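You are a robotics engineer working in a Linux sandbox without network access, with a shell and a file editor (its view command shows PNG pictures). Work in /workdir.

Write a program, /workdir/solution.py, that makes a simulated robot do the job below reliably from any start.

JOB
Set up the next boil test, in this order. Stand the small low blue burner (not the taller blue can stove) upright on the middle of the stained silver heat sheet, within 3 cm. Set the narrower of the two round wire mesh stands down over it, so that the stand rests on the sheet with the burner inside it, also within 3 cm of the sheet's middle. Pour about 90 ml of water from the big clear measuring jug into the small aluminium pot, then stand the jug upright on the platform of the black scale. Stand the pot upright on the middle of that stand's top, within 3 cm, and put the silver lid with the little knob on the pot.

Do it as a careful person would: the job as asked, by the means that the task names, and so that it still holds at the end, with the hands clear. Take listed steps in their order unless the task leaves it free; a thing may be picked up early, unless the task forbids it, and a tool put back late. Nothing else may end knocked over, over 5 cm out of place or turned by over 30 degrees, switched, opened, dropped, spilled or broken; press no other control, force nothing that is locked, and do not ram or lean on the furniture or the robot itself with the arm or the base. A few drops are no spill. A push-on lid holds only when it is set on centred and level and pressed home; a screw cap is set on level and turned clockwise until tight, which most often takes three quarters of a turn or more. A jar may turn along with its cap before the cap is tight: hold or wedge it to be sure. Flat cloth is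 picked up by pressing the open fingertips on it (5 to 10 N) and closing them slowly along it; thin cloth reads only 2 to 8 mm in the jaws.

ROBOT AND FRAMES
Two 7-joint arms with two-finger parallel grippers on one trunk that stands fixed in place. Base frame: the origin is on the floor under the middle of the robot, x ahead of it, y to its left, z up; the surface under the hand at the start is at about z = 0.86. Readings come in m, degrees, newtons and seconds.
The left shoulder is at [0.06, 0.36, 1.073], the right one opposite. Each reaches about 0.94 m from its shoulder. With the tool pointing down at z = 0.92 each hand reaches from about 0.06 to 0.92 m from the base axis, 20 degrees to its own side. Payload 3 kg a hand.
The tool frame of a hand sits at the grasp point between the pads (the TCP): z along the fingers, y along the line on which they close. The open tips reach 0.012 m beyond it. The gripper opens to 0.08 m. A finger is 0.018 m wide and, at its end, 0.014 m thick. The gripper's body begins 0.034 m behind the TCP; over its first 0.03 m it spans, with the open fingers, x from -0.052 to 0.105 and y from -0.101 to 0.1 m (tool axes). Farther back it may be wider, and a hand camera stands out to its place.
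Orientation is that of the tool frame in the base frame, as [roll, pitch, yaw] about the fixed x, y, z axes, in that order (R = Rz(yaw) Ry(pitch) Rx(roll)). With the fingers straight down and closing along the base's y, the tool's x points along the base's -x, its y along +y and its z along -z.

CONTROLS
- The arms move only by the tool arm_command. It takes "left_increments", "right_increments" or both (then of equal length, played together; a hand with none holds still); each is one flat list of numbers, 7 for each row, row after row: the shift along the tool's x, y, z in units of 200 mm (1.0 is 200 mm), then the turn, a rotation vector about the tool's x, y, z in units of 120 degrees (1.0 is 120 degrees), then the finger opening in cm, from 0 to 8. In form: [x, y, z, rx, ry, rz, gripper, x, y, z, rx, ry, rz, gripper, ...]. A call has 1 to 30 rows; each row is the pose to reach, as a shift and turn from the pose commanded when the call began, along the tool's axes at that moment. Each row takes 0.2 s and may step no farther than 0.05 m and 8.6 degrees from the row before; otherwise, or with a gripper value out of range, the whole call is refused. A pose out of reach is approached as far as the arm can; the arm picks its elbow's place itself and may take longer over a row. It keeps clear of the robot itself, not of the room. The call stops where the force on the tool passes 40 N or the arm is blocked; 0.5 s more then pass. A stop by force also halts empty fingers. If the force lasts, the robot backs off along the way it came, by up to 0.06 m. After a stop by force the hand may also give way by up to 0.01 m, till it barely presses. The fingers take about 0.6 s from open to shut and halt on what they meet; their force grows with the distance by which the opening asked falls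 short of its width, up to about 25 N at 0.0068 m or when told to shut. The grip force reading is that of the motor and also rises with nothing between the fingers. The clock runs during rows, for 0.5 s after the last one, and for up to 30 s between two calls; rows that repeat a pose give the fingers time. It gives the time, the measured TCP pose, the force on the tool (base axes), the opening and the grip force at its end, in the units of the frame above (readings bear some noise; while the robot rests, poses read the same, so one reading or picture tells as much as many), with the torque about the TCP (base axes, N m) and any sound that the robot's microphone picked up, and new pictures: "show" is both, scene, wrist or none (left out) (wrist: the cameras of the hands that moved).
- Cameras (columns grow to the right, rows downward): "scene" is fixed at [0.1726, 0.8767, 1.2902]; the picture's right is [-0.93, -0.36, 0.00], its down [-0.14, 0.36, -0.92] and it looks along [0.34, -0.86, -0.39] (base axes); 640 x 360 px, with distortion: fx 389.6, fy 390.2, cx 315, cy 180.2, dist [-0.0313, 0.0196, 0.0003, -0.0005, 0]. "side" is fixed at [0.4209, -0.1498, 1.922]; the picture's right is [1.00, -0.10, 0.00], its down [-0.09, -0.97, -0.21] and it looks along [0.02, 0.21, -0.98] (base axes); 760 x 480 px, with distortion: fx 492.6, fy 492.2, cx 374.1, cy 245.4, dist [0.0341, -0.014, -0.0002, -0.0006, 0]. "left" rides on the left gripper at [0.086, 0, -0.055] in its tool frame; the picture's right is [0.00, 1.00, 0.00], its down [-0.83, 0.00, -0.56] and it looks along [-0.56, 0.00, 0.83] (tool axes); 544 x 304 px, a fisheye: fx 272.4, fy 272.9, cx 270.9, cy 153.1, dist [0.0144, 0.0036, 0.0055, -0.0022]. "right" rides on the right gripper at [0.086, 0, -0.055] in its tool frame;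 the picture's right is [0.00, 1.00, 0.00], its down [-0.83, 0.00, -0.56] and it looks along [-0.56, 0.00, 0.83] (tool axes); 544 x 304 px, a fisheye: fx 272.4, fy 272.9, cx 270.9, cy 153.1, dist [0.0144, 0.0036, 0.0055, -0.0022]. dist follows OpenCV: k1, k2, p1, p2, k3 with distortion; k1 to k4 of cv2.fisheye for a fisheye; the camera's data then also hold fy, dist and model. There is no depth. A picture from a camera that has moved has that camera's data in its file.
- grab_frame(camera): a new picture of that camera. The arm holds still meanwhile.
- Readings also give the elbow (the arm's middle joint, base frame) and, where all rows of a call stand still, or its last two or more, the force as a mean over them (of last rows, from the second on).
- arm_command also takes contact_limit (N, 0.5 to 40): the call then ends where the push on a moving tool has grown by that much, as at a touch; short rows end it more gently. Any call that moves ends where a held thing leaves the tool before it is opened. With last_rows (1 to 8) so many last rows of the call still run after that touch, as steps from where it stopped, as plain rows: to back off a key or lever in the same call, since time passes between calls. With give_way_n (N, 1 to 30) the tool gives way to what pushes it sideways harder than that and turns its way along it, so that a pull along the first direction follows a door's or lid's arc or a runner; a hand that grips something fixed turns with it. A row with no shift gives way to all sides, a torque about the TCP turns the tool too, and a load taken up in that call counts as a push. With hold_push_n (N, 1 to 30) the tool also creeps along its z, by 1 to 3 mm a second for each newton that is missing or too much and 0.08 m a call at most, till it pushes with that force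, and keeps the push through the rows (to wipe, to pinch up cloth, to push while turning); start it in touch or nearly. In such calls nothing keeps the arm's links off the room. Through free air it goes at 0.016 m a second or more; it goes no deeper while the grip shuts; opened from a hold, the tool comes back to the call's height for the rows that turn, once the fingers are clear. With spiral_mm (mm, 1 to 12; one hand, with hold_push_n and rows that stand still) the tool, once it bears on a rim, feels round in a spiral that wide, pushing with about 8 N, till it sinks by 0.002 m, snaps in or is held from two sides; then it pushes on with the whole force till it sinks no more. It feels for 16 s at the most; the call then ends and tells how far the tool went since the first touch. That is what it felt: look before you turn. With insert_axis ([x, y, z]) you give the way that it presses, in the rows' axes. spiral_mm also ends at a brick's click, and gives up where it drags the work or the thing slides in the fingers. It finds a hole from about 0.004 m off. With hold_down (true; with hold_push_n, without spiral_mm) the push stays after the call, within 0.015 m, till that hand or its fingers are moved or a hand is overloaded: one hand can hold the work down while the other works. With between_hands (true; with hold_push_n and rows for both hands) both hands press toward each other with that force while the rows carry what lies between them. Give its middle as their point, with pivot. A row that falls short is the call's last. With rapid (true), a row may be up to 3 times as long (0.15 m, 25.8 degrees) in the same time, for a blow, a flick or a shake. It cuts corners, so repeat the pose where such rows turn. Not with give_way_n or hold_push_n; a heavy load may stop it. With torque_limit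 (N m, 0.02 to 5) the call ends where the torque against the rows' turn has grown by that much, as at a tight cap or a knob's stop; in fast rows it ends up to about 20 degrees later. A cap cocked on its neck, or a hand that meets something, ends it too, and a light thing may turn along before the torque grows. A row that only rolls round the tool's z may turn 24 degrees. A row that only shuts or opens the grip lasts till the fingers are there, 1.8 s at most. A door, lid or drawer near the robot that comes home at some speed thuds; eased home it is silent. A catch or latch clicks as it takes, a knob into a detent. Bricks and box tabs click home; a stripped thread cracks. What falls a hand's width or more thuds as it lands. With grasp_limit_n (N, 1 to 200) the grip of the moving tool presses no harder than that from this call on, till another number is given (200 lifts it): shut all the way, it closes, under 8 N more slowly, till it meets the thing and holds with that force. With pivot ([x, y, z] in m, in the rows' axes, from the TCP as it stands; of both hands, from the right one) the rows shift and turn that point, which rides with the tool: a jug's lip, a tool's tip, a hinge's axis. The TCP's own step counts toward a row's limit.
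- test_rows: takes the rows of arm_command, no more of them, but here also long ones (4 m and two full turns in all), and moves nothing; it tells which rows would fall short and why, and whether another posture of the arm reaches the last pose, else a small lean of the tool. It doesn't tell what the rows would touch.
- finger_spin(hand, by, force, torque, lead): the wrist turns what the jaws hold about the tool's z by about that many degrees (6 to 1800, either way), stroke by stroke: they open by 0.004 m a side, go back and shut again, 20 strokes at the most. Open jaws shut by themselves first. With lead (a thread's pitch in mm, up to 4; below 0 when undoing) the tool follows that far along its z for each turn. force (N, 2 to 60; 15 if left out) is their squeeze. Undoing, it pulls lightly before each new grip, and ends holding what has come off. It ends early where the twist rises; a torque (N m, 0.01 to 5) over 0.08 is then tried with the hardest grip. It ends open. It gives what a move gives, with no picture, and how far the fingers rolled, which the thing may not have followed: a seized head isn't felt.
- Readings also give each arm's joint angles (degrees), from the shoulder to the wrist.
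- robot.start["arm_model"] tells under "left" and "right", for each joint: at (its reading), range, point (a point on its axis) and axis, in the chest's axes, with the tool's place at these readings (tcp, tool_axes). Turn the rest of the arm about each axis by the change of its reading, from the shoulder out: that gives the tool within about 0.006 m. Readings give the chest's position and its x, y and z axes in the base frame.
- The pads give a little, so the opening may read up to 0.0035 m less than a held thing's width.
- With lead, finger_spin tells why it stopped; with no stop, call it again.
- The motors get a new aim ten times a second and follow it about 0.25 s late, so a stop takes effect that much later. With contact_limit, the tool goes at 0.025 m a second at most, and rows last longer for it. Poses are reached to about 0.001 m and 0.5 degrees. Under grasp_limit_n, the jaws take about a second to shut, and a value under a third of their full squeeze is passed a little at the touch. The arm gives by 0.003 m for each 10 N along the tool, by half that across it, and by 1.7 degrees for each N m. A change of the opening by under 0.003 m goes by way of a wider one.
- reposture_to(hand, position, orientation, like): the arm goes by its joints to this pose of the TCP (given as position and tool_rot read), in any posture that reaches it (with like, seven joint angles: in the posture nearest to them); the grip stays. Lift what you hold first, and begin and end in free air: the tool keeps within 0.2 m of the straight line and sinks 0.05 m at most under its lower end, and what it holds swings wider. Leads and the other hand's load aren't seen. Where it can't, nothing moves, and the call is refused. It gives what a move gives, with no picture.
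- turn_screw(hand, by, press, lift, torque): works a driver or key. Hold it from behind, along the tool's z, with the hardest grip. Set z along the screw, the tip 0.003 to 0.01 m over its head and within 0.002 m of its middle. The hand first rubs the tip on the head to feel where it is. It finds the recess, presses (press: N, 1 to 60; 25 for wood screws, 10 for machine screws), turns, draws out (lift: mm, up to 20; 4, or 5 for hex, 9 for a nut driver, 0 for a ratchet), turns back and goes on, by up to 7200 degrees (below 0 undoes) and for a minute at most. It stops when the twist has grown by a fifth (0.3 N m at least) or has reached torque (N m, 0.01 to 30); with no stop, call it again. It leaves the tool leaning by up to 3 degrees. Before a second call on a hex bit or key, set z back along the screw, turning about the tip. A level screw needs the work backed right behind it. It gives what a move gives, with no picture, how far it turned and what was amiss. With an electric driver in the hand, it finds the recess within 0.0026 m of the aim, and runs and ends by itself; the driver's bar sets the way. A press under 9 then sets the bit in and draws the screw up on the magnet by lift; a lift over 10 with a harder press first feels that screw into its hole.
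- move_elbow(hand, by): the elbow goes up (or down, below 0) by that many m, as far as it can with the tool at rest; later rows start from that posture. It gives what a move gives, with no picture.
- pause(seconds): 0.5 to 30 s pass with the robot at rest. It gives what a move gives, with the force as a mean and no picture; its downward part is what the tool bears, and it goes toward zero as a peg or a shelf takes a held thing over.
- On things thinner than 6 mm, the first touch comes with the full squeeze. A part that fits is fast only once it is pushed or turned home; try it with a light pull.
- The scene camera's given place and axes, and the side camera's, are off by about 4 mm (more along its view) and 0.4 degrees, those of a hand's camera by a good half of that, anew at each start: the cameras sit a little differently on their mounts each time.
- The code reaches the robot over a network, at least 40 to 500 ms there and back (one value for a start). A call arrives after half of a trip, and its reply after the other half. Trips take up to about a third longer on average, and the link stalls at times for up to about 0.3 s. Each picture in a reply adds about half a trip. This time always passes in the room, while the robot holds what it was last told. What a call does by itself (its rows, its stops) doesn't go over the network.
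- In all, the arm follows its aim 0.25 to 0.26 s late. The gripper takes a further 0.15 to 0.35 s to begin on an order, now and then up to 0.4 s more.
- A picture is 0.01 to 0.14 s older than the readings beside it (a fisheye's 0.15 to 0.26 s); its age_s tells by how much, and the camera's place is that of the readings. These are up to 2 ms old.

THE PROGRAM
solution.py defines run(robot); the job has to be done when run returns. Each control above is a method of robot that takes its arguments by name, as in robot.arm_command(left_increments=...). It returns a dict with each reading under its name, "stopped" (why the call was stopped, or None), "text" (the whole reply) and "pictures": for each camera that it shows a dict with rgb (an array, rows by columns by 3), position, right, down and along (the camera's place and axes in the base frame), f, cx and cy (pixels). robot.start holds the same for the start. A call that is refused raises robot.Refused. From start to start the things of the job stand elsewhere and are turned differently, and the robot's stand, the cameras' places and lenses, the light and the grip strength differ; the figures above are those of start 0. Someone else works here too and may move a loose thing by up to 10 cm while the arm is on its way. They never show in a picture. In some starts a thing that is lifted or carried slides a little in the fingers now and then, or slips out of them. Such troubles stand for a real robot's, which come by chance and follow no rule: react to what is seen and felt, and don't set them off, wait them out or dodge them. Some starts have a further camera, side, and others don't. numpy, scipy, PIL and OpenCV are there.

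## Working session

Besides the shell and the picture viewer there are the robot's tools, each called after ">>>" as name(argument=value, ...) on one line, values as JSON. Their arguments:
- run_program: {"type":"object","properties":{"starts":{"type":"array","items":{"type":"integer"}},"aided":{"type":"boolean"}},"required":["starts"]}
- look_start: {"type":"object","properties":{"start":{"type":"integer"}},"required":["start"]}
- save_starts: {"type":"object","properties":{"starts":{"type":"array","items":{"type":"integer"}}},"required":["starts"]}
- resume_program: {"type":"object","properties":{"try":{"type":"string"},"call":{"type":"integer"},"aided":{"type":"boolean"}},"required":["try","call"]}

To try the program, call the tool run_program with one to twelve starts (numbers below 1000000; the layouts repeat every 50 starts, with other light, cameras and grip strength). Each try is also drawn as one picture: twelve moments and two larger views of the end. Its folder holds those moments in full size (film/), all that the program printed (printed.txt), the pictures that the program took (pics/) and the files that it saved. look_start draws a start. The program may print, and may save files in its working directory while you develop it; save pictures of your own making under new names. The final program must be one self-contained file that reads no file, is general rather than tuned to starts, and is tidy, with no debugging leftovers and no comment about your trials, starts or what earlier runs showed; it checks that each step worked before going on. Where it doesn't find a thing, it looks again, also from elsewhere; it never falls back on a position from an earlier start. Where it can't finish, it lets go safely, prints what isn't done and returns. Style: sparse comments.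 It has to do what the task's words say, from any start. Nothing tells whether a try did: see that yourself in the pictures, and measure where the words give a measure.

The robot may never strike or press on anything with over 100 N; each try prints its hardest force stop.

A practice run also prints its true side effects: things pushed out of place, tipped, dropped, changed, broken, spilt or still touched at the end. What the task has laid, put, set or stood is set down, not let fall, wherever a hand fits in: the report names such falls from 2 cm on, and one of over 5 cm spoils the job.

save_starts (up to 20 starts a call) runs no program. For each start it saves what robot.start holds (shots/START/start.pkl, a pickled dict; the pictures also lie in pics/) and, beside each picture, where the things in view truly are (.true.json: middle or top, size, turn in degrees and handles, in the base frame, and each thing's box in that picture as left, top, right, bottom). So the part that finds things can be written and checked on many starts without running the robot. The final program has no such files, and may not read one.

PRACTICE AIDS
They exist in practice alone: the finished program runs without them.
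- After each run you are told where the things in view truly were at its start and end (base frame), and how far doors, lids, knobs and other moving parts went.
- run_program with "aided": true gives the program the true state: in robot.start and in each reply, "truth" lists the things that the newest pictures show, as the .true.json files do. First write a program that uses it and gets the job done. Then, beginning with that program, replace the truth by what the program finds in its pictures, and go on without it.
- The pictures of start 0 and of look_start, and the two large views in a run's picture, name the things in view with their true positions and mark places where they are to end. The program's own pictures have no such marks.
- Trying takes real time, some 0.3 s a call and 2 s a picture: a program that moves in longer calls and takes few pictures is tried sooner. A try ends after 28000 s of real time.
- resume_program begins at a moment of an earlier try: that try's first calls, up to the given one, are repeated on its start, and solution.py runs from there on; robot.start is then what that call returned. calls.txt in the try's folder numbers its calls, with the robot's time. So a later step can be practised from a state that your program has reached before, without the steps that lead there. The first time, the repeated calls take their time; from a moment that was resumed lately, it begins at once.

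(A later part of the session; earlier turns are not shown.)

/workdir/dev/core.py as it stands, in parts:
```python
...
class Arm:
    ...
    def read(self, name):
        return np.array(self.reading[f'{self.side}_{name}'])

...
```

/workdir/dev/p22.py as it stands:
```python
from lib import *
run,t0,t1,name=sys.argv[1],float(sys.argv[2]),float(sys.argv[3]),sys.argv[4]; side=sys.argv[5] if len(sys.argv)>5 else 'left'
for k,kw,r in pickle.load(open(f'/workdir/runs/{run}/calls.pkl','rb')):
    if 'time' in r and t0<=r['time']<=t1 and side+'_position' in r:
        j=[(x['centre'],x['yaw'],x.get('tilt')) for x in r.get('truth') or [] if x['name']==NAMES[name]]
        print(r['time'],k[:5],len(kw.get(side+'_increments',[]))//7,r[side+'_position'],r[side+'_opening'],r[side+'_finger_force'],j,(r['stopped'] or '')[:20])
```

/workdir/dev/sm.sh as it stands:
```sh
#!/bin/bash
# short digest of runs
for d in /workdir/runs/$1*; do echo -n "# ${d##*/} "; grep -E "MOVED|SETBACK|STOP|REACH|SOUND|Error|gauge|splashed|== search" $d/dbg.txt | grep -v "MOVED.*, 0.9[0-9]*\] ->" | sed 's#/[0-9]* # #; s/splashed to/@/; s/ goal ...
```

>>> run_program(starts=[60,61,62,63,66,67,68,69,75,77,78,79], aided=true)

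```text
start 60: the program ran to its end; ended at 624 s after 224 calls; force stops 0; side effects: none; picture: runs/028_start60/film.png
truly, at the start (base frame, m): small blue burner middle [0.303, 0.056, 0.871], turned 162.0 degrees; aluminium heat sheet middle [0.644, 0.179, 0.861], turned -90.0 degrees; small mesh pot stand middle [0.689, 0.218, 0.88], turned -62.0 degrees; water jug middle [0.432, -0.1, 0.932], turned -95.0 degrees; aluminium pot middle [0.661, 0.113, 0.891], turned -90.0 degrees; scale platform top [0.462, -0.27, 0.878], turned -90.0 degrees; small mesh pot stand top top [0.689, 0.218, 0.898], turned -90.0 degrees; aluminium pot lid middle [0.45, 0.105, 0.87], turned 148.0 degrees; square mesh trivet middle [0.645, 0.445, 0.861], turned -82.0 degrees; white bottle cap middle [0.69, -0.195, 0.867], turned -90.0 degrees; kit bin lid middle [0.888, -0.075, 1.023], turned to -0.0 degrees (shut 0.0, open 110.0); enamel mug middle [0.65, -0.32, 0.9], turned -120.0 degrees; small measuring cup middle [0.745, 0.455, 0.88], turned -70.0 degrees; green fuel cap middle [0.825, 0.535, 0.984], turned -75.0 degrees; thermometer probe middle [0.806, 0.072, 0.981], turned -90.0 degrees; flat brown burner middle [0.765, 0.285, 0.867], turned -30.0 degrees
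truly, at the end (base frame, m): small blue burner middle [0.636, 0.178, 0.873], turned 163.0 degrees; aluminium heat sheet middle [0.644, 0.179, 0.861], turned -90.0 degrees; small mesh pot stand middle [0.636, 0.178, 0.88], turned -62.0 degrees; water jug middle [0.461, -0.255, 0.95], turned 91.0 degrees; aluminium pot middle [0.641, 0.18, 0.928], turned -90.0 degrees; scale platform top [0.462, -0.27, 0.878], turned -90.0 degrees; small mesh pot stand top top [0.636, 0.178, 0.898], turned -90.0 degrees; aluminium pot lid middle [0.636, 0.18, 0.966], turned 149.0 degrees; scale tare button middle [0.382, -0.313, 0.876], slid to -0.0 (shut 0.0, open 0.002); black digital scale middle [0.44, -0.27, 0.869], turned -90.0 degrees; scale power button middle [0.382, -0.227, 0.876], slid to -0.0 (shut 0.0, open 0.002); teaspoon middle [0.555, -0.35, 0.867], turned -87.0 degrees; sponge middle [0.59, -0.515, 0.876]; enamel mug middle [0.65, -0.32, 0.9], turned -120.0 degrees; square mesh trivet middle [0.645, 0.445, 0.861], turned -82.0 degrees; green long lighter middle [0.569, 0.613, 0.87], turned -86.0 degrees
truly, parts that move: kit bin lid turns from 0 (shut) to 110 (open) degrees: -0 at the start, -0 to -0 on the way, -0 at the end; scale power button slides from 0 (shut) to 2 (open) mm: -0 at the start, -0 to -0 on the way, -0 at the end; scale tare button slides from 0 (shut) to 2 (open) mm: -0 at the start, -0 to -0 on the way, -0 at the end; lighter trigger slides from 0 (shut) to 3 (open) mm: -0 at the start, -0 to -0 on the way, -0 at the end
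The boil test is set up.
Water poured, by weight: 92 ml
624/1721 end water 92.3 setbacks []

start 61: the program ran to its end; ended at 640 s after 213 calls; force stops 0; side effects: none; picture: runs/028_start61/film.png
truly, at the start (base frame, m): small blue burner middle [0.465, 0.1, 0.871], turned -113.0 degrees; aluminium heat sheet middle [0.694, 0.229, 0.861], turned -90.0 degrees; small mesh pot stand middle [0.739, 0.268, 0.88], turned -62.0 degrees; water jug middle [0.437, -0.078, 0.932], turned 5.0 degrees; aluminium pot middle [0.711, 0.163, 0.891], turned -90.0 degrees; scale platform top [0.512, -0.22, 0.878], turned -90.0 degrees; small mesh pot stand top top [0.739, 0.268, 0.898], turned -90.0 degrees; aluminium pot lid middle [0.474, 0.255, 0.87], turned -112.0 degrees; enamel mug middle [0.7, -0.27, 0.9], turned -120.0 degrees; thermometer probe middle [0.856, 0.122, 0.981], turned -90.0 degrees; square mesh trivet middle [0.695, 0.495, 0.861], turned -82.0 degrees; white bottle cap middle [0.74, -0.145, 0.867], turned -90.0 degrees; flat brown burner middle [0.815, 0.335, 0.867], turned -30.0 degrees; black digital scale middle [0.49, -0.22, 0.869], turned -90.0 degrees; teaspoon middle [0.605, -0.3, 0.867], turned -87.0 degrees; lid middle [0.91, -0.3, 0.967], turned -100.0 degrees
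truly, at the end (base frame, m): small blue burner middle [0.685, 0.228, 0.873], turned -113.0 degrees; aluminium heat sheet middle [0.694, 0.229, 0.861], turned -90.0 degrees; small mesh pot stand middle [0.684, 0.228, 0.88], turned -62.0 degrees; water jug middle [0.513, -0.206, 0.95], turned 86.0 degrees; aluminium pot middle [0.69, 0.228, 0.928], turned -90.0 degrees; scale platform top [0.512, -0.22, 0.878], turned -90.0 degrees; small mesh pot stand top top [0.684, 0.228, 0.898], turned -90.0 degrees; aluminium pot lid middle [0.685, 0.228, 0.966], turned -113.0 degrees; scale tare button middle [0.432, -0.263, 0.876], slid to -0.0 (shut 0.0, open 0.002); black digital scale middle [0.49, -0.22, 0.869], turned -90.0 degrees; scale power button middle [0.432, -0.177, 0.876], slid to -0.0 (shut 0.0, open 0.002); teaspoon middle [0.605, -0.3, 0.867], turned -87.0 degrees; sponge middle [0.64, -0.465, 0.876]
truly, parts that move: scale power button slides from 0 (shut) to 2 (open) mm: -0 at the start, -0 to -0 on the way, -0 at the end; scale tare button slides from 0 (shut) to 2 (open) mm: -0 at the start, -0 to -0 on the way, -0 at the end; kit bin lid turns from 0 (shut) to 110 (open) degrees: -0 at the start, -0 to -0 on the way, -0 at the end; thermometer power button slides from 0 (shut) to 2 (open) mm: -0 at the start, -0 to -0 on the way, -0 at the end
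The boil test is set up.
Water poured, by weight: 87 ml
640/1700 end water 87.0 setbacks []

start 62: the program ran to its end; ended at 626 s after 225 calls; force stops 0; side effects: none; picture: runs/028_start62/film.png
truly, at the start (base frame, m): small blue burner middle [0.481, 0.278, 0.871], turned 82.0 degrees; aluminium heat sheet middle [0.694, 0.179, 0.861], turned -90.0 degrees; small mesh pot stand middle [0.739, 0.218, 0.88], turned -62.0 degrees; water jug middle [0.393, -0.081, 0.932], turned 71.0 degrees; aluminium pot middle [0.711, 0.113, 0.891], turned -90.0 degrees; scale platform top [0.512, -0.27, 0.878], turned -90.0 degrees; small mesh pot stand top top [0.739, 0.218, 0.898], turned -90.0 degrees; aluminium pot lid middle [0.365, 0.138, 0.87], turned -30.0 degrees; scale power button middle [0.432, -0.227, 0.876], slid to -0.0 (shut 0.0, open 0.002); black digital scale middle [0.49, -0.27, 0.869], turned -90.0 degrees; enamel mug middle [0.7, -0.32, 0.9], turned -120.0 degrees; white bottle cap middle [0.74, -0.195, 0.867], turned -90.0 degrees; scale tare button middle [0.432, -0.313, 0.876], slid to -0.0 (shut 0.0, open 0.002); teaspoon middle [0.605, -0.35, 0.867], turned -87.0 degrees; thermometer probe middle [0.856, 0.072, 0.981], turned -90.0 degrees; kit bin lid middle [0.938, -0.075, 1.023], turned to -0.0 degrees (shut 0.0, open 110.0)
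truly, at the end (base frame, m): small blue burner middle [0.685, 0.176, 0.873], turned 82.0 degrees; aluminium heat sheet middle [0.694, 0.179, 0.861], turned -90.0 degrees; small mesh pot stand middle [0.686, 0.176, 0.88], turned -63.0 degrees; water jug middle [0.515, -0.256, 0.95], turned 86.0 degrees; aluminium pot middle [0.694, 0.173, 0.928], turned -94.0 degrees; scale platform top [0.512, -0.27, 0.878], turned -90.0 degrees; small mesh pot stand top top [0.686, 0.176, 0.898], turned -91.0 degrees; aluminium pot lid middle [0.688, 0.173, 0.966], turned -31.0 degrees; scale tare button middle [0.432, -0.313, 0.876], slid to -0.0 (shut 0.0, open 0.002); scale power button middle [0.432, -0.227, 0.876], slid to -0.0 (shut 0.0, open 0.002); black digital scale middle [0.49, -0.27, 0.869], turned -90.0 degrees; teaspoon middle [0.605, -0.35, 0.867], turned -87.0 degrees; sponge middle [0.64, -0.515, 0.876]; lighter trigger middle [0.617, 0.64, 0.881], slid to -0.0 (shut 0.0, open 0.003); square mesh trivet middle [0.695, 0.445, 0.861], turned -82.0 degrees
truly, parts that move: scale power button slides from 0 (shut) to 2 (open) mm: -0 at the start, -0 to -0 on the way, -0 at the end; scale tare button slides from 0 (shut) to 2 (open) mm: -0 at the start, -0 to -0 on the way, -0 at the end; kit bin lid turns from 0 (shut) to 110 (open) degrees: -0 at the start, -0 to -0 on the way, -0 at the end; lighter trigger slides from 0 (shut) to 3 (open) mm: -0 at the start, -0 to -0 on the way, -0 at the end
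The boil test is set up.
Water poured, by weight: 91 ml
626/1650 end water 91.1 setbacks []

start 63: the program ran to its end; ended at 616 s after 215 calls; force stops 0; side effects: none; picture: runs/028_start63/film.png
truly, at the start (base frame, m): small blue burner middle [0.399, 0.296, 0.871], turned 22.0 degrees; aluminium heat sheet middle [0.694, 0.129, 0.861], turned -90.0 degrees; small mesh pot stand middle [0.739, 0.168, 0.88], turned -62.0 degrees; water jug middle [0.43, -0.08, 0.932], turned 119.0 degrees; aluminium pot middle [0.711, 0.063, 0.891], turned -90.0 degrees; scale platform top [0.512, -0.32, 0.878], turned -90.0 degrees; small mesh pot stand top top [0.739, 0.168, 0.898], turned -90.0 degrees; aluminium pot lid middle [0.435, 0.384, 0.87], turned 70.0 degrees; square mesh trivet middle [0.695, 0.395, 0.861], turned -82.0 degrees; thermometer probe middle [0.856, 0.022, 0.981], turned -90.0 degrees; scale power button middle [0.432, -0.277, 0.876], slid to -0.0 (shut 0.0, open 0.002); flat brown burner middle [0.815, 0.235, 0.867], turned -30.0 degrees; small measuring cup middle [0.795, 0.405, 0.88], turned -70.0 degrees; black digital scale middle [0.49, -0.32, 0.869], turned -90.0 degrees; lighter trigger middle [0.617, 0.59, 0.881], slid to -0.0 (shut 0.0, open 0.003)
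truly, at the end (base frame, m): small blue burner middle [0.688, 0.128, 0.873], turned 16.0 degrees; aluminium heat sheet middle [0.694, 0.129, 0.861], turned -90.0 degrees; small mesh pot stand middle [0.687, 0.13, 0.88], turned -62.0 degrees; water jug middle [0.512, -0.305, 0.95], turned 86.0 degrees; aluminium pot middle [0.692, 0.128, 0.928], turned -89.0 degrees; scale platform top [0.512, -0.32, 0.878], turned -90.0 degrees; small mesh pot stand top top [0.687, 0.13, 0.898], turned -90.0 degrees; aluminium pot lid middle [0.687, 0.128, 0.966], turned 70.0 degrees; scale tare button middle [0.432, -0.363, 0.876], slid to -0.0 (shut 0.0, open 0.002); scale power button middle [0.432, -0.277, 0.876], slid to -0.0 (shut 0.0, open 0.002); black digital scale middle [0.49, -0.32, 0.869], turned -90.0 degrees; teaspoon middle [0.605, -0.4, 0.867], turned -87.0 degrees; lighter trigger middle [0.617, 0.59, 0.881], slid to -0.0 (shut 0.0, open 0.003); sponge middle [0.64, -0.565, 0.876]; green long lighter middle [0.619, 0.563, 0.87], turned -86.0 degrees; enamel mug middle [0.7, -0.37, 0.9], turned -120.0 degrees
truly, parts that move: scale power button slides from 0 (shut) to 2 (open) mm: -0 at the start, -0 to -0 on the way, -0 at the end; lighter trigger slides from 0 (shut) to 3 (open) mm: -0 at the start, -0 to -0 on the way, -0 at the end; scale tare button slides from 0 (shut) to 2 (open) mm: -0 at the start, -0 to -0 on the way, -0 at the end; kit bin lid turns from 0 (shut) to 110 (open) degrees: -0 at the start, -0 to -0 on the way, -0 at the end; thermometer power button slides from 0 (shut) to 2 (open) mm: -0 at the start, -0 to -0 on the way, -0 at the end; stopwatch start button slides from 0 (shut) to 2 (open) mm: -0 at the start, -0 to -0 on the way,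 -0 at the end
The boil test is set up.
Water poured, by weight: 92 ml
616/1635 end water 91.7 setbacks []

start 66: the program ran to its end; ended at 696 s after 267 calls; force stops 0; side effects: none; picture: runs/028_start66/film.png
truly, at the start (base frame, m): small blue burner middle [0.478, 0.283, 0.871], turned 13.0 degrees; aluminium heat sheet middle [0.694, 0.179, 0.861], turned -90.0 degrees; small mesh pot stand middle [0.739, 0.218, 0.88], turned -62.0 degrees; water jug middle [0.466, -0.073, 0.932], turned -93.0 degrees; aluminium pot middle [0.711, 0.113, 0.891], turned -90.0 degrees; scale platform top [0.512, -0.27, 0.878], turned -90.0 degrees; small mesh pot stand top top [0.739, 0.218, 0.898], turned -90.0 degrees; aluminium pot lid middle [0.519, 0.076, 0.87], turned -84.0 degrees; scale power button middle [0.432, -0.227, 0.876], slid to -0.0 (shut 0.0, open 0.002); black digital scale middle [0.49, -0.27, 0.869], turned -90.0 degrees; scale tare button middle [0.432, -0.313, 0.876], slid to -0.0 (shut 0.0, open 0.002); enamel mug middle [0.7, -0.32, 0.9], turned -120.0 degrees; teaspoon middle [0.605, -0.35, 0.867], turned -87.0 degrees; white bottle cap middle [0.74, -0.195, 0.867], turned -90.0 degrees; square mesh trivet middle [0.695, 0.445, 0.861], turned -82.0 degrees; thermometer probe middle [0.856, 0.072, 0.981], turned -90.0 degrees
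truly, at the end (base frame, m): small blue burner middle [0.688, 0.179, 0.873], turned 9.0 degrees; aluminium heat sheet middle [0.694, 0.179, 0.861], turned -90.0 degrees; small mesh pot stand middle [0.688, 0.177, 0.88], turned -62.0 degrees; water jug middle [0.514, -0.256, 0.95], turned 86.0 degrees; aluminium pot middle [0.696, 0.176, 0.928], turned -130.0 degrees; scale platform top [0.512, -0.27, 0.878], turned -90.0 degrees; small mesh pot stand top top [0.688, 0.177, 0.898], turned -90.0 degrees; aluminium pot lid middle [0.691, 0.179, 0.966], turned -84.0 degrees; scale tare button middle [0.432, -0.313, 0.876], slid to -0.0 (shut 0.0, open 0.002); scale power button middle [0.432, -0.227, 0.876], slid to -0.0 (shut 0.0, open 0.002); black digital scale middle [0.49, -0.27, 0.869], turned -90.0 degrees; teaspoon middle [0.605, -0.35, 0.867], turned -87.0 degrees; sponge middle [0.64, -0.515, 0.876]; lighter trigger middle [0.617, 0.64, 0.881], slid to -0.0 (shut 0.0, open 0.003); enamel mug middle [0.7, -0.32, 0.9], turned -120.0 degrees
truly, parts that move: scale power button slides from 0 (shut) to 2 (open) mm: -0 at the start, -0 to -0 on the way, -0 at the end; scale tare button slides from 0 (shut) to 2 (open) mm: -0 at the start, -0 to -0 on the way, -0 at the end; lighter trigger slides from 0 (shut) to 3 (open) mm: -0 at the start, -0 to -0 on the way, -0 at the end; kit bin lid turns from 0 (shut) to 110 (open) degrees: -0 at the start, -0 to -0 on the way, -0 at the end
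Trying again: the left arm stopped: stopped in row 10 (left hand): the held thing left the tool; the commanded pose is now the measured one
Trying again: the left arm stopped: stopped in row 10 (left hand): the held thing left the tool; the commanded pose is now the measured one
The boil test is set up.
Water poured, by weight: 90 ml
696/1801 end water 90.4 setbacks ['the left arm stopped: stopped in row 10 (left hand): the hel', 'the left arm stopped: stopped in row 10 (left hand): the hel']

start 67: the program ran to its end; ended at 669 s after 228 calls; force stops 0; side effects: none; picture: runs/028_start67/film.png
truly, at the start (base frame, m): small blue burner middle [0.434, 0.198, 0.871], turned -124.0 degrees; aluminium heat sheet middle [0.744, 0.13, 0.861], turned -90.0 degrees; small mesh pot stand middle [0.789, 0.168, 0.88], turned -62.0 degrees; water jug middle [0.508, -0.04, 0.932], turned -48.0 degrees; aluminium pot middle [0.761, 0.063, 0.891], turned -90.0 degrees; scale platform top [0.562, -0.32, 0.878], turned -90.0 degrees; small mesh pot stand top top [0.789, 0.168, 0.898], turned -90.0 degrees; aluminium pot lid middle [0.414, 0.297, 0.87], turned 2.0 degrees; black digital scale middle [0.54, -0.32, 0.869], turned -90.0 degrees; scale power button middle [0.482, -0.277, 0.876], slid to -0.0 (shut 0.0, open 0.002); enamel mug middle [0.75, -0.37, 0.9], turned -120.0 degrees; white bottle cap middle [0.79, -0.245, 0.867], turned -90.0 degrees; scale tare button middle [0.482, -0.363, 0.876], slid to -0.0 (shut 0.0, open 0.002); teaspoon middle [0.655, -0.4, 0.867], turned -87.0 degrees; thermometer probe middle [0.906, 0.022, 0.981], turned -90.0 degrees; kit bin lid middle [0.989, -0.125, 1.023], turned to -0.0 degrees (shut 0.0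, open 110.0)
truly, at the end (base frame, m): small blue burner middle [0.735, 0.129, 0.873], turned -94.0 degrees; aluminium heat sheet middle [0.744, 0.13, 0.861], turned -90.0 degrees; small mesh pot stand middle [0.735, 0.132, 0.88], turned -62.0 degrees; water jug middle [0.555, -0.307, 0.95], turned 119.0 degrees; aluminium pot middle [0.736, 0.124, 0.928], turned -155.0 degrees; scale platform top [0.562, -0.32, 0.878], turned -90.0 degrees; small mesh pot stand top top [0.735, 0.132, 0.898], turned -90.0 degrees; aluminium pot lid middle [0.733, 0.129, 0.966], turned 1.0 degrees; scale tare button middle [0.482, -0.363, 0.876], slid to -0.0 (shut 0.0, open 0.002); scale power button middle [0.482, -0.277, 0.876], slid to -0.0 (shut 0.0, open 0.002); black digital scale middle [0.54, -0.32, 0.869], turned -90.0 degrees; teaspoon middle [0.655, -0.4, 0.867], turned -87.0 degrees
truly, parts that move: scale power button slides from 0 (shut) to 2 (open) mm: -0 at the start, -0 to -0 on the way, -0 at the end; scale tare button slides from 0 (shut) to 2 (open) mm: -0 at the start, -0 to -0 on the way, -0 at the end; kit bin lid turns from 0 (shut) to 110 (open) degrees: -0 at the start, -0 to -0 on the way, -0 at the end; lighter trigger slides from 0 (shut) to 3 (open) mm: -0 at the start, -0 to -0 on the way, -0 at the end
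The boil test is set up.
Water poured, by weight: 87 ml
669/1741 end water 86.8 setbacks []

start 68: the program ran to its end; ended at 647 s after 222 calls; force stops 0; side effects: none; picture: runs/028_start68/film.png
truly, at the start (base frame, m): small blue burner middle [0.511, 0.127, 0.871], turned -43.0 degrees; aluminium heat sheet middle [0.744, 0.18, 0.861], turned -90.0 degrees; small mesh pot stand middle [0.789, 0.218, 0.88], turned -62.0 degrees; water jug middle [0.513, -0.111, 0.932], turned 178.0 degrees; aluminium pot middle [0.761, 0.113, 0.891], turned -90.0 degrees; scale platform top [0.562, -0.27, 0.878], turned -90.0 degrees; small mesh pot stand top top [0.789, 0.218, 0.898], turned -90.0 degrees; aluminium pot lid middle [0.413, 0.194, 0.87], turned -99.0 degrees; scale power button middle [0.482, -0.227, 0.876], slid to -0.0 (shut 0.0, open 0.002); black digital scale middle [0.54, -0.27, 0.869], turned -90.0 degrees; scale tare button middle [0.482, -0.313, 0.876], slid to -0.0 (shut 0.0, open 0.002); square mesh trivet middle [0.745, 0.445, 0.861], turned -82.0 degrees; white bottle cap middle [0.79, -0.195, 0.867], turned -90.0 degrees; enamel mug middle [0.75, -0.32, 0.9], turned -120.0 degrees; lighter trigger middle [0.667, 0.64, 0.881], slid to -0.0 (shut 0.0, open 0.003); teaspoon middle [0.655, -0.35, 0.867], turned -87.0 degrees
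truly, at the end (base frame, m): small blue burner middle [0.734, 0.181, 0.873], turned -42.0 degrees; aluminium heat sheet middle [0.744, 0.18, 0.861], turned -90.0 degrees; small mesh pot stand middle [0.733, 0.183, 0.88], turned -63.0 degrees; water jug middle [0.561, -0.255, 0.95], turned 91.0 degrees; aluminium pot middle [0.738, 0.186, 0.928], turned -71.0 degrees; scale platform top [0.562, -0.27, 0.878], turned -90.0 degrees; small mesh pot stand top top [0.733, 0.183, 0.898], turned -91.0 degrees; aluminium pot lid middle [0.733, 0.184, 0.966], turned -99.0 degrees; scale tare button middle [0.482, -0.313, 0.876], slid to -0.0 (shut 0.0, open 0.002); scale power button middle [0.482, -0.227, 0.876], slid to -0.0 (shut 0.0, open 0.002); black digital scale middle [0.54, -0.27, 0.869], turned -90.0 degrees; teaspoon middle [0.655, -0.35, 0.867], turned -87.0 degrees; sponge middle [0.69, -0.515, 0.876]
truly, parts that move: scale power button slides from 0 (shut) to 2 (open) mm: -0 at the start, -0 to -0 on the way, -0 at the end; scale tare button slides from 0 (shut) to 2 (open) mm: -0 at the start, -0 to -0 on the way, -0 at the end; lighter trigger slides from 0 (shut) to 3 (open) mm: -0 at the start, -0 to -0 on the way, -0 at the end; thermometer power button slides from 0 (shut) to 2 (open) mm: -0 at the start, -0 to -0 on the way, -0 at the end; kit bin lid turns from 0 (shut) to 110 (open) degrees: -0 at the start, -0 to -0 on the way, -0 at the end
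The boil test is set up.
Water poured, by weight: 90 ml
647/1745 end water 89.7 setbacks []

start 69: the program ran to its end; ended at 710 s after 236 calls; force stops 0; side effects: none; picture: runs/028_start69/film.png
truly, at the start (base frame, m): small blue burner middle [0.464, 0.038, 0.871], turned 20.0 degrees; aluminium heat sheet middle [0.694, 0.129, 0.861], turned -90.0 degrees; small mesh pot stand middle [0.739, 0.168, 0.88], turned -62.0 degrees; water jug middle [0.39, -0.154, 0.932], turned -18.0 degrees; aluminium pot middle [0.711, 0.063, 0.891], turned -90.0 degrees; scale platform top [0.512, -0.32, 0.878], turned -90.0 degrees; small mesh pot stand top top [0.739, 0.168, 0.898], turned -90.0 degrees; aluminium pot lid middle [0.372, 0.096, 0.87], turned 32.0 degrees; scale power button middle [0.432, -0.277, 0.876], slid to -0.0 (shut 0.0, open 0.002); black digital scale middle [0.49, -0.32, 0.869], turned -90.0 degrees; enamel mug middle [0.7, -0.37, 0.9], turned -120.0 degrees; white bottle cap middle [0.74, -0.245, 0.867], turned -90.0 degrees; square mesh trivet middle [0.695, 0.395, 0.861], turned -82.0 degrees; scale tare button middle [0.432, -0.363, 0.876], slid to -0.0 (shut 0.0, open 0.002); thermometer probe middle [0.856, 0.022, 0.981], turned -90.0 degrees; teaspoon middle [0.605, -0.4, 0.867], turned -87.0 degrees
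truly, at the end (base frame, m): small blue burner middle [0.689, 0.128, 0.873], turned 20.0 degrees; aluminium heat sheet middle [0.694, 0.129, 0.861], turned -90.0 degrees; small mesh pot stand middle [0.689, 0.132, 0.88], turned -63.0 degrees; water jug middle [0.507, -0.306, 0.95], turned 119.0 degrees; aluminium pot middle [0.693, 0.128, 0.928], turned -91.0 degrees; scale platform top [0.512, -0.32, 0.878], turned -90.0 degrees; small mesh pot stand top top [0.689, 0.132, 0.898], turned -91.0 degrees; aluminium pot lid middle [0.687, 0.128, 0.966], turned 32.0 degrees; scale tare button middle [0.432, -0.363, 0.876], slid to -0.0 (shut 0.0, open 0.002); scale power button middle [0.432, -0.277, 0.876], slid to -0.0 (shut 0.0, open 0.002); black digital scale middle [0.49, -0.32, 0.869], turned -90.0 degrees; teaspoon middle [0.605, -0.4, 0.867], turned -87.0 degrees; sponge middle [0.64, -0.565, 0.876]; green long lighter middle [0.619, 0.563, 0.87], turned -86.0 degrees; enamel mug middle [0.7, -0.37, 0.9], turned -120.0 degrees
truly, parts that move: scale power button slides from 0 (shut) to 2 (open) mm: -0 at the start, -0 to -0 on the way, -0 at the end; scale tare button slides from 0 (shut) to 2 (open) mm: -0 at the start, -0 to -0 on the way, -0 at the end; lighter trigger slides from 0 (shut) to 3 (open) mm: -0 at the start, -0 to -0 on the way, -0 at the end; kit bin lid turns from 0 (shut) to 110 (open) degrees: -0 at the start, -0 to -0 on the way, -0 at the end; thermometer power button slides from 0 (shut) to 2 (open) mm: -0 at the start, -0 to -0 on the way, -0 at the end
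Trying again: the pot has moved
The boil test is set up.
Water poured, by weight: 93 ml
710/2803 end water 92.8 setbacks ['the pot has moved ']

start 75: the program ran to its end; ended at 662 s after 217 calls; force stops 0; side effects: none; picture: runs/028_start75/film.png
truly, at the start (base frame, m): small blue burner middle [0.53, 0.115, 0.871], turned -112.0 degrees; aluminium heat sheet middle [0.744, 0.229, 0.861], turned -90.0 degrees; small mesh pot stand middle [0.789, 0.268, 0.88], turned -62.0 degrees; water jug middle [0.562, -0.062, 0.932], turned -166.0 degrees; aluminium pot middle [0.761, 0.163, 0.891], turned -90.0 degrees; scale platform top [0.562, -0.22, 0.878], turned -90.0 degrees; small mesh pot stand top top [0.789, 0.268, 0.898], turned -90.0 degrees; aluminium pot lid middle [0.476, 0.362, 0.87], turned -37.0 degrees; black digital scale middle [0.54, -0.22, 0.869], turned -90.0 degrees; scale power button middle [0.482, -0.177, 0.876], slid to -0.0 (shut 0.0, open 0.002); enamel mug middle [0.75, -0.27, 0.9], turned -120.0 degrees; white bottle cap middle [0.79, -0.145, 0.867], turned -90.0 degrees; scale tare button middle [0.482, -0.263, 0.876], slid to -0.0 (shut 0.0, open 0.002); teaspoon middle [0.655, -0.3, 0.867], turned -87.0 degrees; thermometer probe middle [0.906, 0.122, 0.981], turned -90.0 degrees; kit bin lid middle [0.988, -0.025, 1.023], turned to -0.0 degrees (shut 0.0, open 110.0)
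truly, at the end (base frame, m): small blue burner middle [0.736, 0.227, 0.873], turned -97.0 degrees; aluminium heat sheet middle [0.744, 0.229, 0.861], turned -90.0 degrees; small mesh pot stand middle [0.736, 0.231, 0.88], turned -63.0 degrees; water jug middle [0.556, -0.207, 0.95], turned 111.0 degrees; aluminium pot middle [0.741, 0.228, 0.928], turned -90.0 degrees; scale platform top [0.562, -0.22, 0.878], turned -90.0 degrees; small mesh pot stand top top [0.736, 0.231, 0.898], turned -91.0 degrees; aluminium pot lid middle [0.735, 0.228, 0.966], turned -37.0 degrees; scale tare button middle [0.482, -0.263, 0.876], slid to -0.0 (shut 0.0, open 0.002); scale power button middle [0.482, -0.177, 0.876], slid to -0.0 (shut 0.0, open 0.002); black digital scale middle [0.54, -0.22, 0.869], turned -90.0 degrees; teaspoon middle [0.655, -0.3, 0.867], turned -87.0 degrees; sponge middle [0.69, -0.465, 0.876]
truly, parts that move: scale power button slides from 0 (shut) to 2 (open) mm: -0 at the start, -0 to -0 on the way, -0 at the end; scale tare button slides from 0 (shut) to 2 (open) mm: -0 at the start, -0 to -0 on the way, -0 at the end; kit bin lid turns from 0 (shut) to 110 (open) degrees: -0 at the start, -0 to -0 on the way, -0 at the end; thermometer power button slides from 0 (shut) to 2 (open) mm: -0 at the start, -0 to -0 on the way, -0 at the end; thermometer unit button slides from 0 (shut) to 2 (open) mm: -0 at the start, -0 to -0 on the way, -0 at the end; lighter trigger slides from 0 (shut) to 3 (open) mm: -0 at the start, -0 to -0 on the way, -0 at the end
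The boil test is set up.
Water poured, by weight: 92 ml
662/1804 end water 92.1 setbacks []

start 77: the program ran to its end; ended at 633 s after 227 calls; force stops 0; side effects: none; picture: runs/028_start77/film.png
truly, at the start (base frame, m): small blue burner middle [0.42, 0.134, 0.871], turned 51.0 degrees; aluminium heat sheet middle [0.694, 0.23, 0.861], turned -90.0 degrees; small mesh pot stand middle [0.739, 0.268, 0.88], turned -62.0 degrees; water jug middle [0.454, -0.01, 0.932], turned -175.0 degrees; aluminium pot middle [0.711, 0.163, 0.891], turned -90.0 degrees; scale platform top [0.512, -0.22, 0.878], turned -90.0 degrees; small mesh pot stand top top [0.739, 0.268, 0.898], turned -90.0 degrees; aluminium pot lid middle [0.438, 0.458, 0.87], turned -8.0 degrees; scale power button middle [0.432, -0.177, 0.876], slid to -0.0 (shut 0.0, open 0.002); black digital scale middle [0.49, -0.22, 0.869], turned -90.0 degrees; thermometer probe middle [0.856, 0.122, 0.981], turned -90.0 degrees; white bottle cap middle [0.74, -0.145, 0.867], turned -90.0 degrees; scale tare button middle [0.432, -0.263, 0.876], slid to -0.0 (shut 0.0, open 0.002); enamel mug middle [0.7, -0.27, 0.9], turned -120.0 degrees; kit bin lid middle [0.939, -0.025, 1.023], turned to -0.0 degrees (shut 0.0, open 110.0); clear water bottle middle [0.852, 0.129, 0.958], turned -90.0 degrees
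truly, at the end (base frame, m): small blue burner middle [0.685, 0.228, 0.873], turned 80.0 degrees; aluminium heat sheet middle [0.694, 0.23, 0.861], turned -90.0 degrees; small mesh pot stand middle [0.684, 0.229, 0.88], turned -64.0 degrees; water jug middle [0.514, -0.206, 0.95], turned 81.0 degrees; aluminium pot middle [0.689, 0.231, 0.928], turned -72.0 degrees; scale platform top [0.512, -0.22, 0.878], turned -90.0 degrees; small mesh pot stand top top [0.684, 0.229, 0.898], turned -92.0 degrees; aluminium pot lid middle [0.684, 0.229, 0.966], turned -8.0 degrees; scale tare button middle [0.432, -0.263, 0.876], slid to -0.0 (shut 0.0, open 0.002); black digital scale middle [0.49, -0.22, 0.869], turned -90.0 degrees; scale power button middle [0.432, -0.177, 0.876], slid to -0.0 (shut 0.0, open 0.002); teaspoon middle [0.605, -0.3, 0.867], turned -87.0 degrees; sponge middle [0.64, -0.465, 0.876]
truly, parts that move: scale power button slides from 0 (shut) to 2 (open) mm: -0 at the start, -0 to -0 on the way, -0 at the end; scale tare button slides from 0 (shut) to 2 (open) mm: -0 at the start, -0 to -0 on the way, -0 at the end; kit bin lid turns from 0 (shut) to 110 (open) degrees: -0 at the start, -0 to -0 on the way, -0 at the end; thermometer power button slides from 0 (shut) to 2 (open) mm: -0 at the start, -0 to -0 on the way, -0 at the end; thermometer unit button slides from 0 (shut) to 2 (open) mm: -0 at the start, -0 to -0 on the way, -0 at the end; lighter trigger slides from 0 (shut) to 3 (open) mm: -0 at the start, -0 to -0 on the way, -0 at the end; stopwatch start button slides from 0 (shut) to 2 (open) mm: -0 at the start, -0 to -0 on the way, -0 at the end
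The boil test is set up.
Water poured, by weight: 91 ml
633/1666 end water 90.6 setbacks []

start 78: the program ran to its end; ended at 654 s after 238 calls; force stops 0; side effects: none; picture: runs/028_start78/film.png
truly, at the start (base frame, m): small blue burner middle [0.481, 0.126, 0.871], turned 105.0 degrees; aluminium heat sheet middle [0.744, 0.229, 0.861], turned -90.0 degrees; small mesh pot stand middle [0.789, 0.268, 0.88], turned -62.0 degrees; water jug middle [0.47, -0.003, 0.932], turned 17.0 degrees; aluminium pot middle [0.761, 0.163, 0.891], turned -90.0 degrees; scale platform top [0.562, -0.22, 0.878], turned -90.0 degrees; small mesh pot stand top top [0.789, 0.268, 0.898], turned -90.0 degrees; aluminium pot lid middle [0.446, 0.261, 0.87], turned -21.0 degrees; scale power button middle [0.482, -0.177, 0.876], slid to -0.0 (shut 0.0, open 0.002); black digital scale middle [0.54, -0.22, 0.869], turned -90.0 degrees; scale tare button middle [0.482, -0.263, 0.876], slid to -0.0 (shut 0.0, open 0.002); enamel mug middle [0.75, -0.27, 0.9], turned -120.0 degrees; teaspoon middle [0.655, -0.3, 0.867], turned -87.0 degrees; white bottle cap middle [0.79, -0.145, 0.867], turned -90.0 degrees
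truly, at the end (base frame, m): small blue burner middle [0.737, 0.228, 0.873], turned -175.0 degrees; aluminium heat sheet middle [0.744, 0.229, 0.861], turned -90.0 degrees; small mesh pot stand middle [0.735, 0.227, 0.88], turned -63.0 degrees; water jug middle [0.562, -0.206, 0.95], turned 86.0 degrees; aluminium pot middle [0.742, 0.227, 0.928], turned -84.0 degrees; scale platform top [0.562, -0.22, 0.878], turned -90.0 degrees; small mesh pot stand top top [0.735, 0.227, 0.898], turned -91.0 degrees; aluminium pot lid middle [0.737, 0.227, 0.966], turned -21.0 degrees; scale tare button middle [0.482, -0.263, 0.876], slid to -0.0 (shut 0.0, open 0.002); scale power button middle [0.482, -0.177, 0.876], slid to -0.0 (shut 0.0, open 0.002); black digital scale middle [0.54, -0.22, 0.869], turned -90.0 degrees; teaspoon middle [0.655, -0.3, 0.867], turned -87.0 degrees; sponge middle [0.69, -0.465, 0.876]
truly, parts that move: scale power button slides from 0 (shut) to 2 (open) mm: -0 at the start, -0 to -0 on the way, -0 at the end; scale tare button slides from 0 (shut) to 2 (open) mm: -0 at the start, -0 to -0 on the way, -0 at the end; kit bin lid turns from 0 (shut) to 110 (open) degrees: -0 at the start, -0 to -0 on the way, -0 at the end; thermometer power button slides from 0 (shut) to 2 (open) mm: -0 at the start, -0 to -0 on the way, -0 at the end; thermometer unit button slides from 0 (shut) to 2 (open) mm: -0 at the start, -0 to -0 on the way, -0 at the end
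Trying again: the lid has moved
The boil test is set up.
Water poured, by weight: 91 ml
654/1744 end water 90.9 setbacks ['the lid has moved ']

start 79: the program ran to its end; ended at 665 s after 216 calls; force stops 0; side effects: none; picture: runs/028_start79/film.png
truly, at the start (base frame, m): small blue burner middle [0.419, 0.117, 0.871], turned 15.0 degrees; aluminium heat sheet middle [0.694, 0.079, 0.861], turned -90.0 degrees; small mesh pot stand middle [0.739, 0.118, 0.88], turned -62.0 degrees; water jug middle [0.39, -0.154, 0.932], turned -30.0 degrees; aluminium pot middle [0.711, 0.013, 0.891], turned -90.0 degrees; scale platform top [0.512, -0.37, 0.878], turned -90.0 degrees; small mesh pot stand top top [0.739, 0.118, 0.898], turned -90.0 degrees; aluminium pot lid middle [0.362, 0.276, 0.87], turned -55.0 degrees; scale power button middle [0.432, -0.327, 0.876], slid to -0.0 (shut 0.0, open 0.002); black digital scale middle [0.49, -0.37, 0.869], turned -90.0 degrees; square mesh trivet middle [0.695, 0.345, 0.861], turned -82.0 degrees; scale tare button middle [0.432, -0.413, 0.876], slid to -0.0 (shut 0.0, open 0.002); enamel mug middle [0.7, -0.42, 0.9], turned -120.0 degrees; small measuring cup middle [0.795, 0.355, 0.88], turned -70.0 degrees; white bottle cap middle [0.74, -0.295, 0.867], turned -90.0 degrees; lighter trigger middle [0.617, 0.54, 0.881], slid to -0.0 (shut 0.0, open 0.003)
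truly, at the end (base frame, m): small blue burner middle [0.687, 0.079, 0.873], turned 14.0 degrees; aluminium heat sheet middle [0.694, 0.079, 0.861], turned -90.0 degrees; small mesh pot stand middle [0.686, 0.082, 0.88], turned -60.0 degrees; water jug middle [0.506, -0.358, 0.95], turned 114.0 degrees; aluminium pot middle [0.69, 0.079, 0.928], turned -87.0 degrees; scale platform top [0.512, -0.37, 0.878], turned -90.0 degrees; small mesh pot stand top top [0.686, 0.082, 0.898], turned -88.0 degrees; aluminium pot lid middle [0.684, 0.079, 0.966], turned -55.0 degrees; scale tare button middle [0.432, -0.413, 0.876], slid to -0.0 (shut 0.0, open 0.002); scale power button middle [0.432, -0.327, 0.876], slid to -0.0 (shut 0.0, open 0.002); black digital scale middle [0.49, -0.37, 0.869], turned -90.0 degrees; teaspoon middle [0.605, -0.45, 0.867], turned -87.0 degrees; lighter trigger middle [0.617, 0.54, 0.881], slid to -0.0 (shut 0.0, open 0.003); green long lighter middle [0.619, 0.513, 0.87], turned -86.0 degrees; enamel mug middle [0.7, -0.42, 0.9], turned -120.0 degrees; sponge middle [0.64, -0.615, 0.876]
truly, parts that move: scale power button slides from 0 (shut) to 2 (open) mm: -0 at the start, -0 to -0 on the way, -0 at the end; scale tare button slides from 0 (shut) to 2 (open) mm: -0 at the start, -0 to -0 on the way, -0 at the end; lighter trigger slides from 0 (shut) to 3 (open) mm: -0 at the start, -0 to -0 on the way, -0 at the end; kit bin lid turns from 0 (shut) to 110 (open) degrees: -0 at the start, -0 to -0 on the way, -0 at the end
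The boil test is set up.
Water poured, by weight: 87 ml
665/1720 end water 87.3 setbacks []
```

```bash
cd /workdir/dev; ./sm.sh 028 100
```

```text
# 028_start60 347 0.0;365 @ 62.94;426 42.3;436 @ 65.59;497 92.3; lid err [0.5 0.2 0.5] tilt 2 
# 028_start61 354 0.0;374 @ 63.24;436 43.7;446 @ 65.52;507 87.0; lid err [-0.8  0.9  0.5] tilt 3 
# 028_start62 338 0.0;356 @ 63.18;418 44.2;428 @ 65.79;489 91.1; lid err [-0.3  0.6  0.5] tilt 2 
# 028_start63 333 0.0;351 @ 62.79;412 45.4;422 @ 65.09;484 91.7; lid err [-0.5  0.7  0.5] tilt 3 
# 028_start66 148 STOP stopped in row 10 (left hand): the held thing left the tool; the commanded pose is now the ;148 SETBACK the left arm stopped: stopped in row 10 (left hand): the held thing left the tool; the c;152 == search burner;155    MOVED small blue burner [0.479, 0.283, 0.886] -> [0.514, 0.258, 0.871] 9.0 0;205    MOVED small blue burner [0.683, 0.179, 0.889] -> [0.688, 0.179, 0.873] 9.0 0;380 0.0;399 @ 62.87;460 37.9;471 @ 65.56;532 90.4;588 STOP stopped in row 10 (left hand): the held thing left the tool; the commanded pose is now the ;588 SETBACK the left arm stopped: stopped in row 10 (left hand): the held thing left the tool; the c;593 == search pot; lid err [-0.3  1.1  0.5] tilt 3 
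# 028_start67 368 0.0;388 @ 63.12;450 52.2;459 @ 64.95;521 86.8; lid err [1.6 0.2 0.5] tilt 2 
# 028_start68 180    MOVED small blue burner [0.736, 0.178, 0.887] -> [0.734, 0.181, 0.873] -42.0 0;360 0.0;378 @ 62.97;439 42.8;450 @ 65.45;511 89.7; lid err [0.9 0.4 0.5] tilt 3 
# 028_start69 93    MOVED aluminium pot [0.711, 0.063, 0.891] -> [0.659, 0.01, 0.891] -91.0 0;93 SETBACK the pot has moved ;350 0.0;369 @ 62.9;430 42.3;440 @ 65.2;501 83.6;509 @ 65.45;570 92.8;706    MOVED small mesh pot stand [0.689, 0.128, 0.88] -> [0.689, 0.132, 0.88] -63.0 0; lid err [-0.2 -0.3  0.5] tilt 3 
# 028_start75 367 0.0;387 @ 63.14;448 47.7;459 @ 65.25;521 92.1;658    MOVED small mesh pot stand [0.736, 0.228, 0.88] -> [0.736, 0.231, 0.88] -63.0 0; lid err [0.2 0.4 0.5] tilt 3 
# 028_start77 346 0.0;365 @ 62.92;426 41.6;437 @ 65.55;498 90.6; lid err [-0.8  0.2  0.5] tilt 3 
# 028_start78 353 0.0;372 @ 62.97;433 46.0;444 @ 65.28;505 90.9;598    MOVED aluminium pot lid [0.446, 0.261, 0.87] -> [0.42, 0.213, 0.87] -21.0 0;598 SETBACK the lid has moved ; lid err [-0.3  1.3  0.5] tilt 4 
# 028_start79 361 0.0;382 @ 63.21;444 50.6;454 @ 65.34;516 87.3;660    MOVED small mesh pot stand [0.686, 0.078, 0.88] -> [0.686, 0.082, 0.88] -60.0 0; lid err [0.2 0.8 0.5] tilt 3 
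```

```bash
cd /workdir/dev; python3 p22.py 028_start66 575 610 pot; grep -n -A12 "^588" ../runs/028_start66/dbg.txt | cut -c1-160 | head -40; ls ../runs/028_start66
```

```text
576.0 arm_c 3 [0.6257, -0.0401, 0.9381] 0.0797 0.1 [([0.629, -0.045, 0.889], -125.0, 0)] 
577.2 arm_c 3 [0.6262, -0.0408, 0.937] 0.0797 0.0 [([0.629, -0.045, 0.889], -125.0, 0)] 
579.5 arm_c 8 [0.6259, -0.0406, 0.9015] 0.0797 0.2 [([0.629, -0.045, 0.889], -125.0, 0)] 
581.7 arm_c 6 [0.6259, -0.0407, 0.9016] 0.063 21.8 [([0.63, -0.044, 0.889], -125.0, 0)] 
583.3 arm_c 5 [0.6253, -0.0402, 0.9163] 0.063 21.6 [([0.63, -0.044, 0.904], -125.0, 0)] 
584.4 pause 0 [0.6253, -0.0402, 0.9162] 0.063 22.1 [([0.63, -0.044, 0.904], -125.0, 0)] 
588.2 arm_c 11 [0.6566, 0.0763, 0.9527] 0.0 17.7 [([0.644, 0.011, 0.891], -129.0, 0)] stopped in row 10 (l
590.8 pause 0 [0.6559, 0.0746, 0.9524] 0.0 17.1 [([0.644, 0.011, 0.891], -129.0, 0)] 
592.8 arm_c 7 [0.6557, 0.0749, 1.0171] 0.0 17.2 [([0.644, 0.011, 0.891], -129.0, 0)] 
594.6 arm_c 6 [0.6346, 0.0844, 1.0814] 0.0 17.4 [([0.644, 0.011, 0.891], -129.0, 0)] 
595.7 pause 0 [0.6345, 0.0843, 1.0811] 0.0 17.3 [([0.644, 0.011, 0.891], -129.0, 0)] 
599.0 arm_c 13 [0.6588, 0.0974, 1.0806] 0.0 17.4 [([0.644, 0.011, 0.891], -129.0, 0)] 
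600.1 pause 0 [0.6587, 0.0974, 1.0806] 0.0 17.0 [([0.644, 0.011, 0.891], -129.0, 0)] 
606.5 arm_c 14 [0.6393, 0.0137, 0.9688] 0.0802 0.1 [([0.644, 0.011, 0.891], -129.0, 0)] 
607.5 pause 0 [0.6393, 0.0137, 0.9687] 0.0802 0.0 [([0.644, 0.011, 0.891], -129.0, 0)] 
609.5 arm_c 5 [0.6396, 0.0133, 0.9432] 0.0802 0.1 [([0.644, 0.011, 0.891], -129.0, 0)] 
169:588/1596 STOP stopped in row 10 (left hand): the held thing left the tool; the commanded pose is now the measured one
170:588/1596 SETBACK the left arm stopped: stopped in row 10 (left hand): the held thing left the tool; the commanded pose is now the measured one 
171-593/1602 == search pot
172-596/1611    MOVED aluminium pot [0.63, -0.044, 0.904] -> [0.644, 0.011, 0.891] -129.0 0
173-596/1611 pic 39 view_from<close_view<search
174-600/1619 pic 40 view_from<close_view<search
175-600/1619   fit pot 0.20 shift [-4.9  2.3  0. ] err [10.5 62.5  0.3] 4d tilt 0 
176-600/1619   seek pot
177-600/1622   fit pot 0.79 shift [-0.3  0.4  0. ] err [-1.1 -0.4  0.3] 4d tilt 0 
178-600/1622   orient pot 0->-5 err [-1.1 -0.4  0.3] -1d tilt 0
179-600/1622 == place_pot
180-608/1633 pic 41 look<hold<place_pot
181-608/1633   fit pot 0.71 shift [ 0.  -0.1  0. ] err [-1.1 -0.5  0.3] -1d tilt 0 
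182-612/1641 pic 42 look<hold<place_pot
calls.pkl
calls.txt
dbg.txt
film
film.png
log.pkl
pics
printed.txt
solution.py
```

```bash
cd /workdir/dev; python3 - <<'E'
import glob,pickle,re
for f in sorted(glob.glob('/workdir/runs/0[12]*/dbg.txt')):
    L=open(f).read().split('\n')
    out=[]
    for i,l in enumerate(L):
        if ('STOP' in l and 'left the tool' in l) or 'slipped out' in l and 'SETBACK' in l:
            step=[x for x in L[:i] if ' == ' in x and 'search' not in x]
            out.append(l.split('/')[0]+':'+(step[-1].split('== ')[1] if step else ''))
    if out: print(f.split('/')[-2],out)
E
```

```text
018_start35 ['858:pour']
022_start12 ['619:place_lid']
023_start18 ['617:place_pot']
023_start81 ['540:place_pot', '554:place_pot']
024_start30 ['149:place_burner']
024_start32 ['538:place_pot']
024_start37 ['150:place_burner']
028_start66 ['148:place_burner', '588:place_pot']
```

```bash
cd /workdir/dev; grep -v "  fit\|pic \|seek" ../runs/018_start35/dbg.txt | cut -c1-150 | tail -32; grep -c . ../runs/018_start35/printed.txt; ls ../runs | sed 's/.*start//' | awk '{print $1%50}' | sort -n | uniq -c | awk '{printf "%s:%s ", $2,$1}'
```

```text
428/829 gauge 47.1
434/843 SETBACK the pot has moved
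438/847 == pour
480/907 weigh 30 4.1
511/948 weigh 30 4.07
511/948 gauge 43.0
512/952 splash 47.0 from 55.3
534/1065 splashed to 57.8
565/1110 weigh 30 4.05
595/1143 weigh 30 4.07
595/1143 gauge 45.5
596/1147 splash 44.5 from 57.8
624/1302 splashed to 60.1
655/1347 weigh 30 3.89
685/1383 weigh 30 3.93
685/1383 gauge 60.8
691/1393 SETBACK the pot has moved
694/1397 == pour
737/1456 weigh 30 3.96
768/1490 weigh 30 3.89
768/1490 gauge 59.3
769/1493 splash 30.7 from 57.1
793/1605 splashed to 58.7
823/1634 weigh 30 3.94
854/1662 weigh 30 3.92
854/1662 gauge 58.8
858/1683 STOP stopped in row 13 (right hand): the held thing left the tool; the commanded pose is now the measured one
858/1683 SETBACK the pour was cut short: stopped in row 13 (right hand): the held thing left the tool; the commanded pose is now the measured one
863/1800 == search jug
867/1870    MOVED water jug [0.601, -0.06, 1.048] -> [0.529, -0.032, 0.911] 101.0 86
867/1870    MOVED aluminium pot [0.648, -0.053, 0.889] -> [0.668, -0.065, 0.889] -80.0 0
899/2152 end water 58.8 setbacks ['the pot has moved', 'the pot has moved', 'the pot has moved', 'the pour was cut short: stopped in row 13 (right han
8
0:10 1:6 2:6 3:2 4:2 5:2 6:2 7:3 8:2 9:2 10:2 11:2 12:2 13:2 14:2 15:2 16:2 17:2 18:2 19:2 20:2 21:2 22:4 23:2 24:3 25:2 26:5 27:2 28:2 29:2 30:2 31:4 32:1 33:1 34:2 35:5 36:1 37:1 38:1 39:1 
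```

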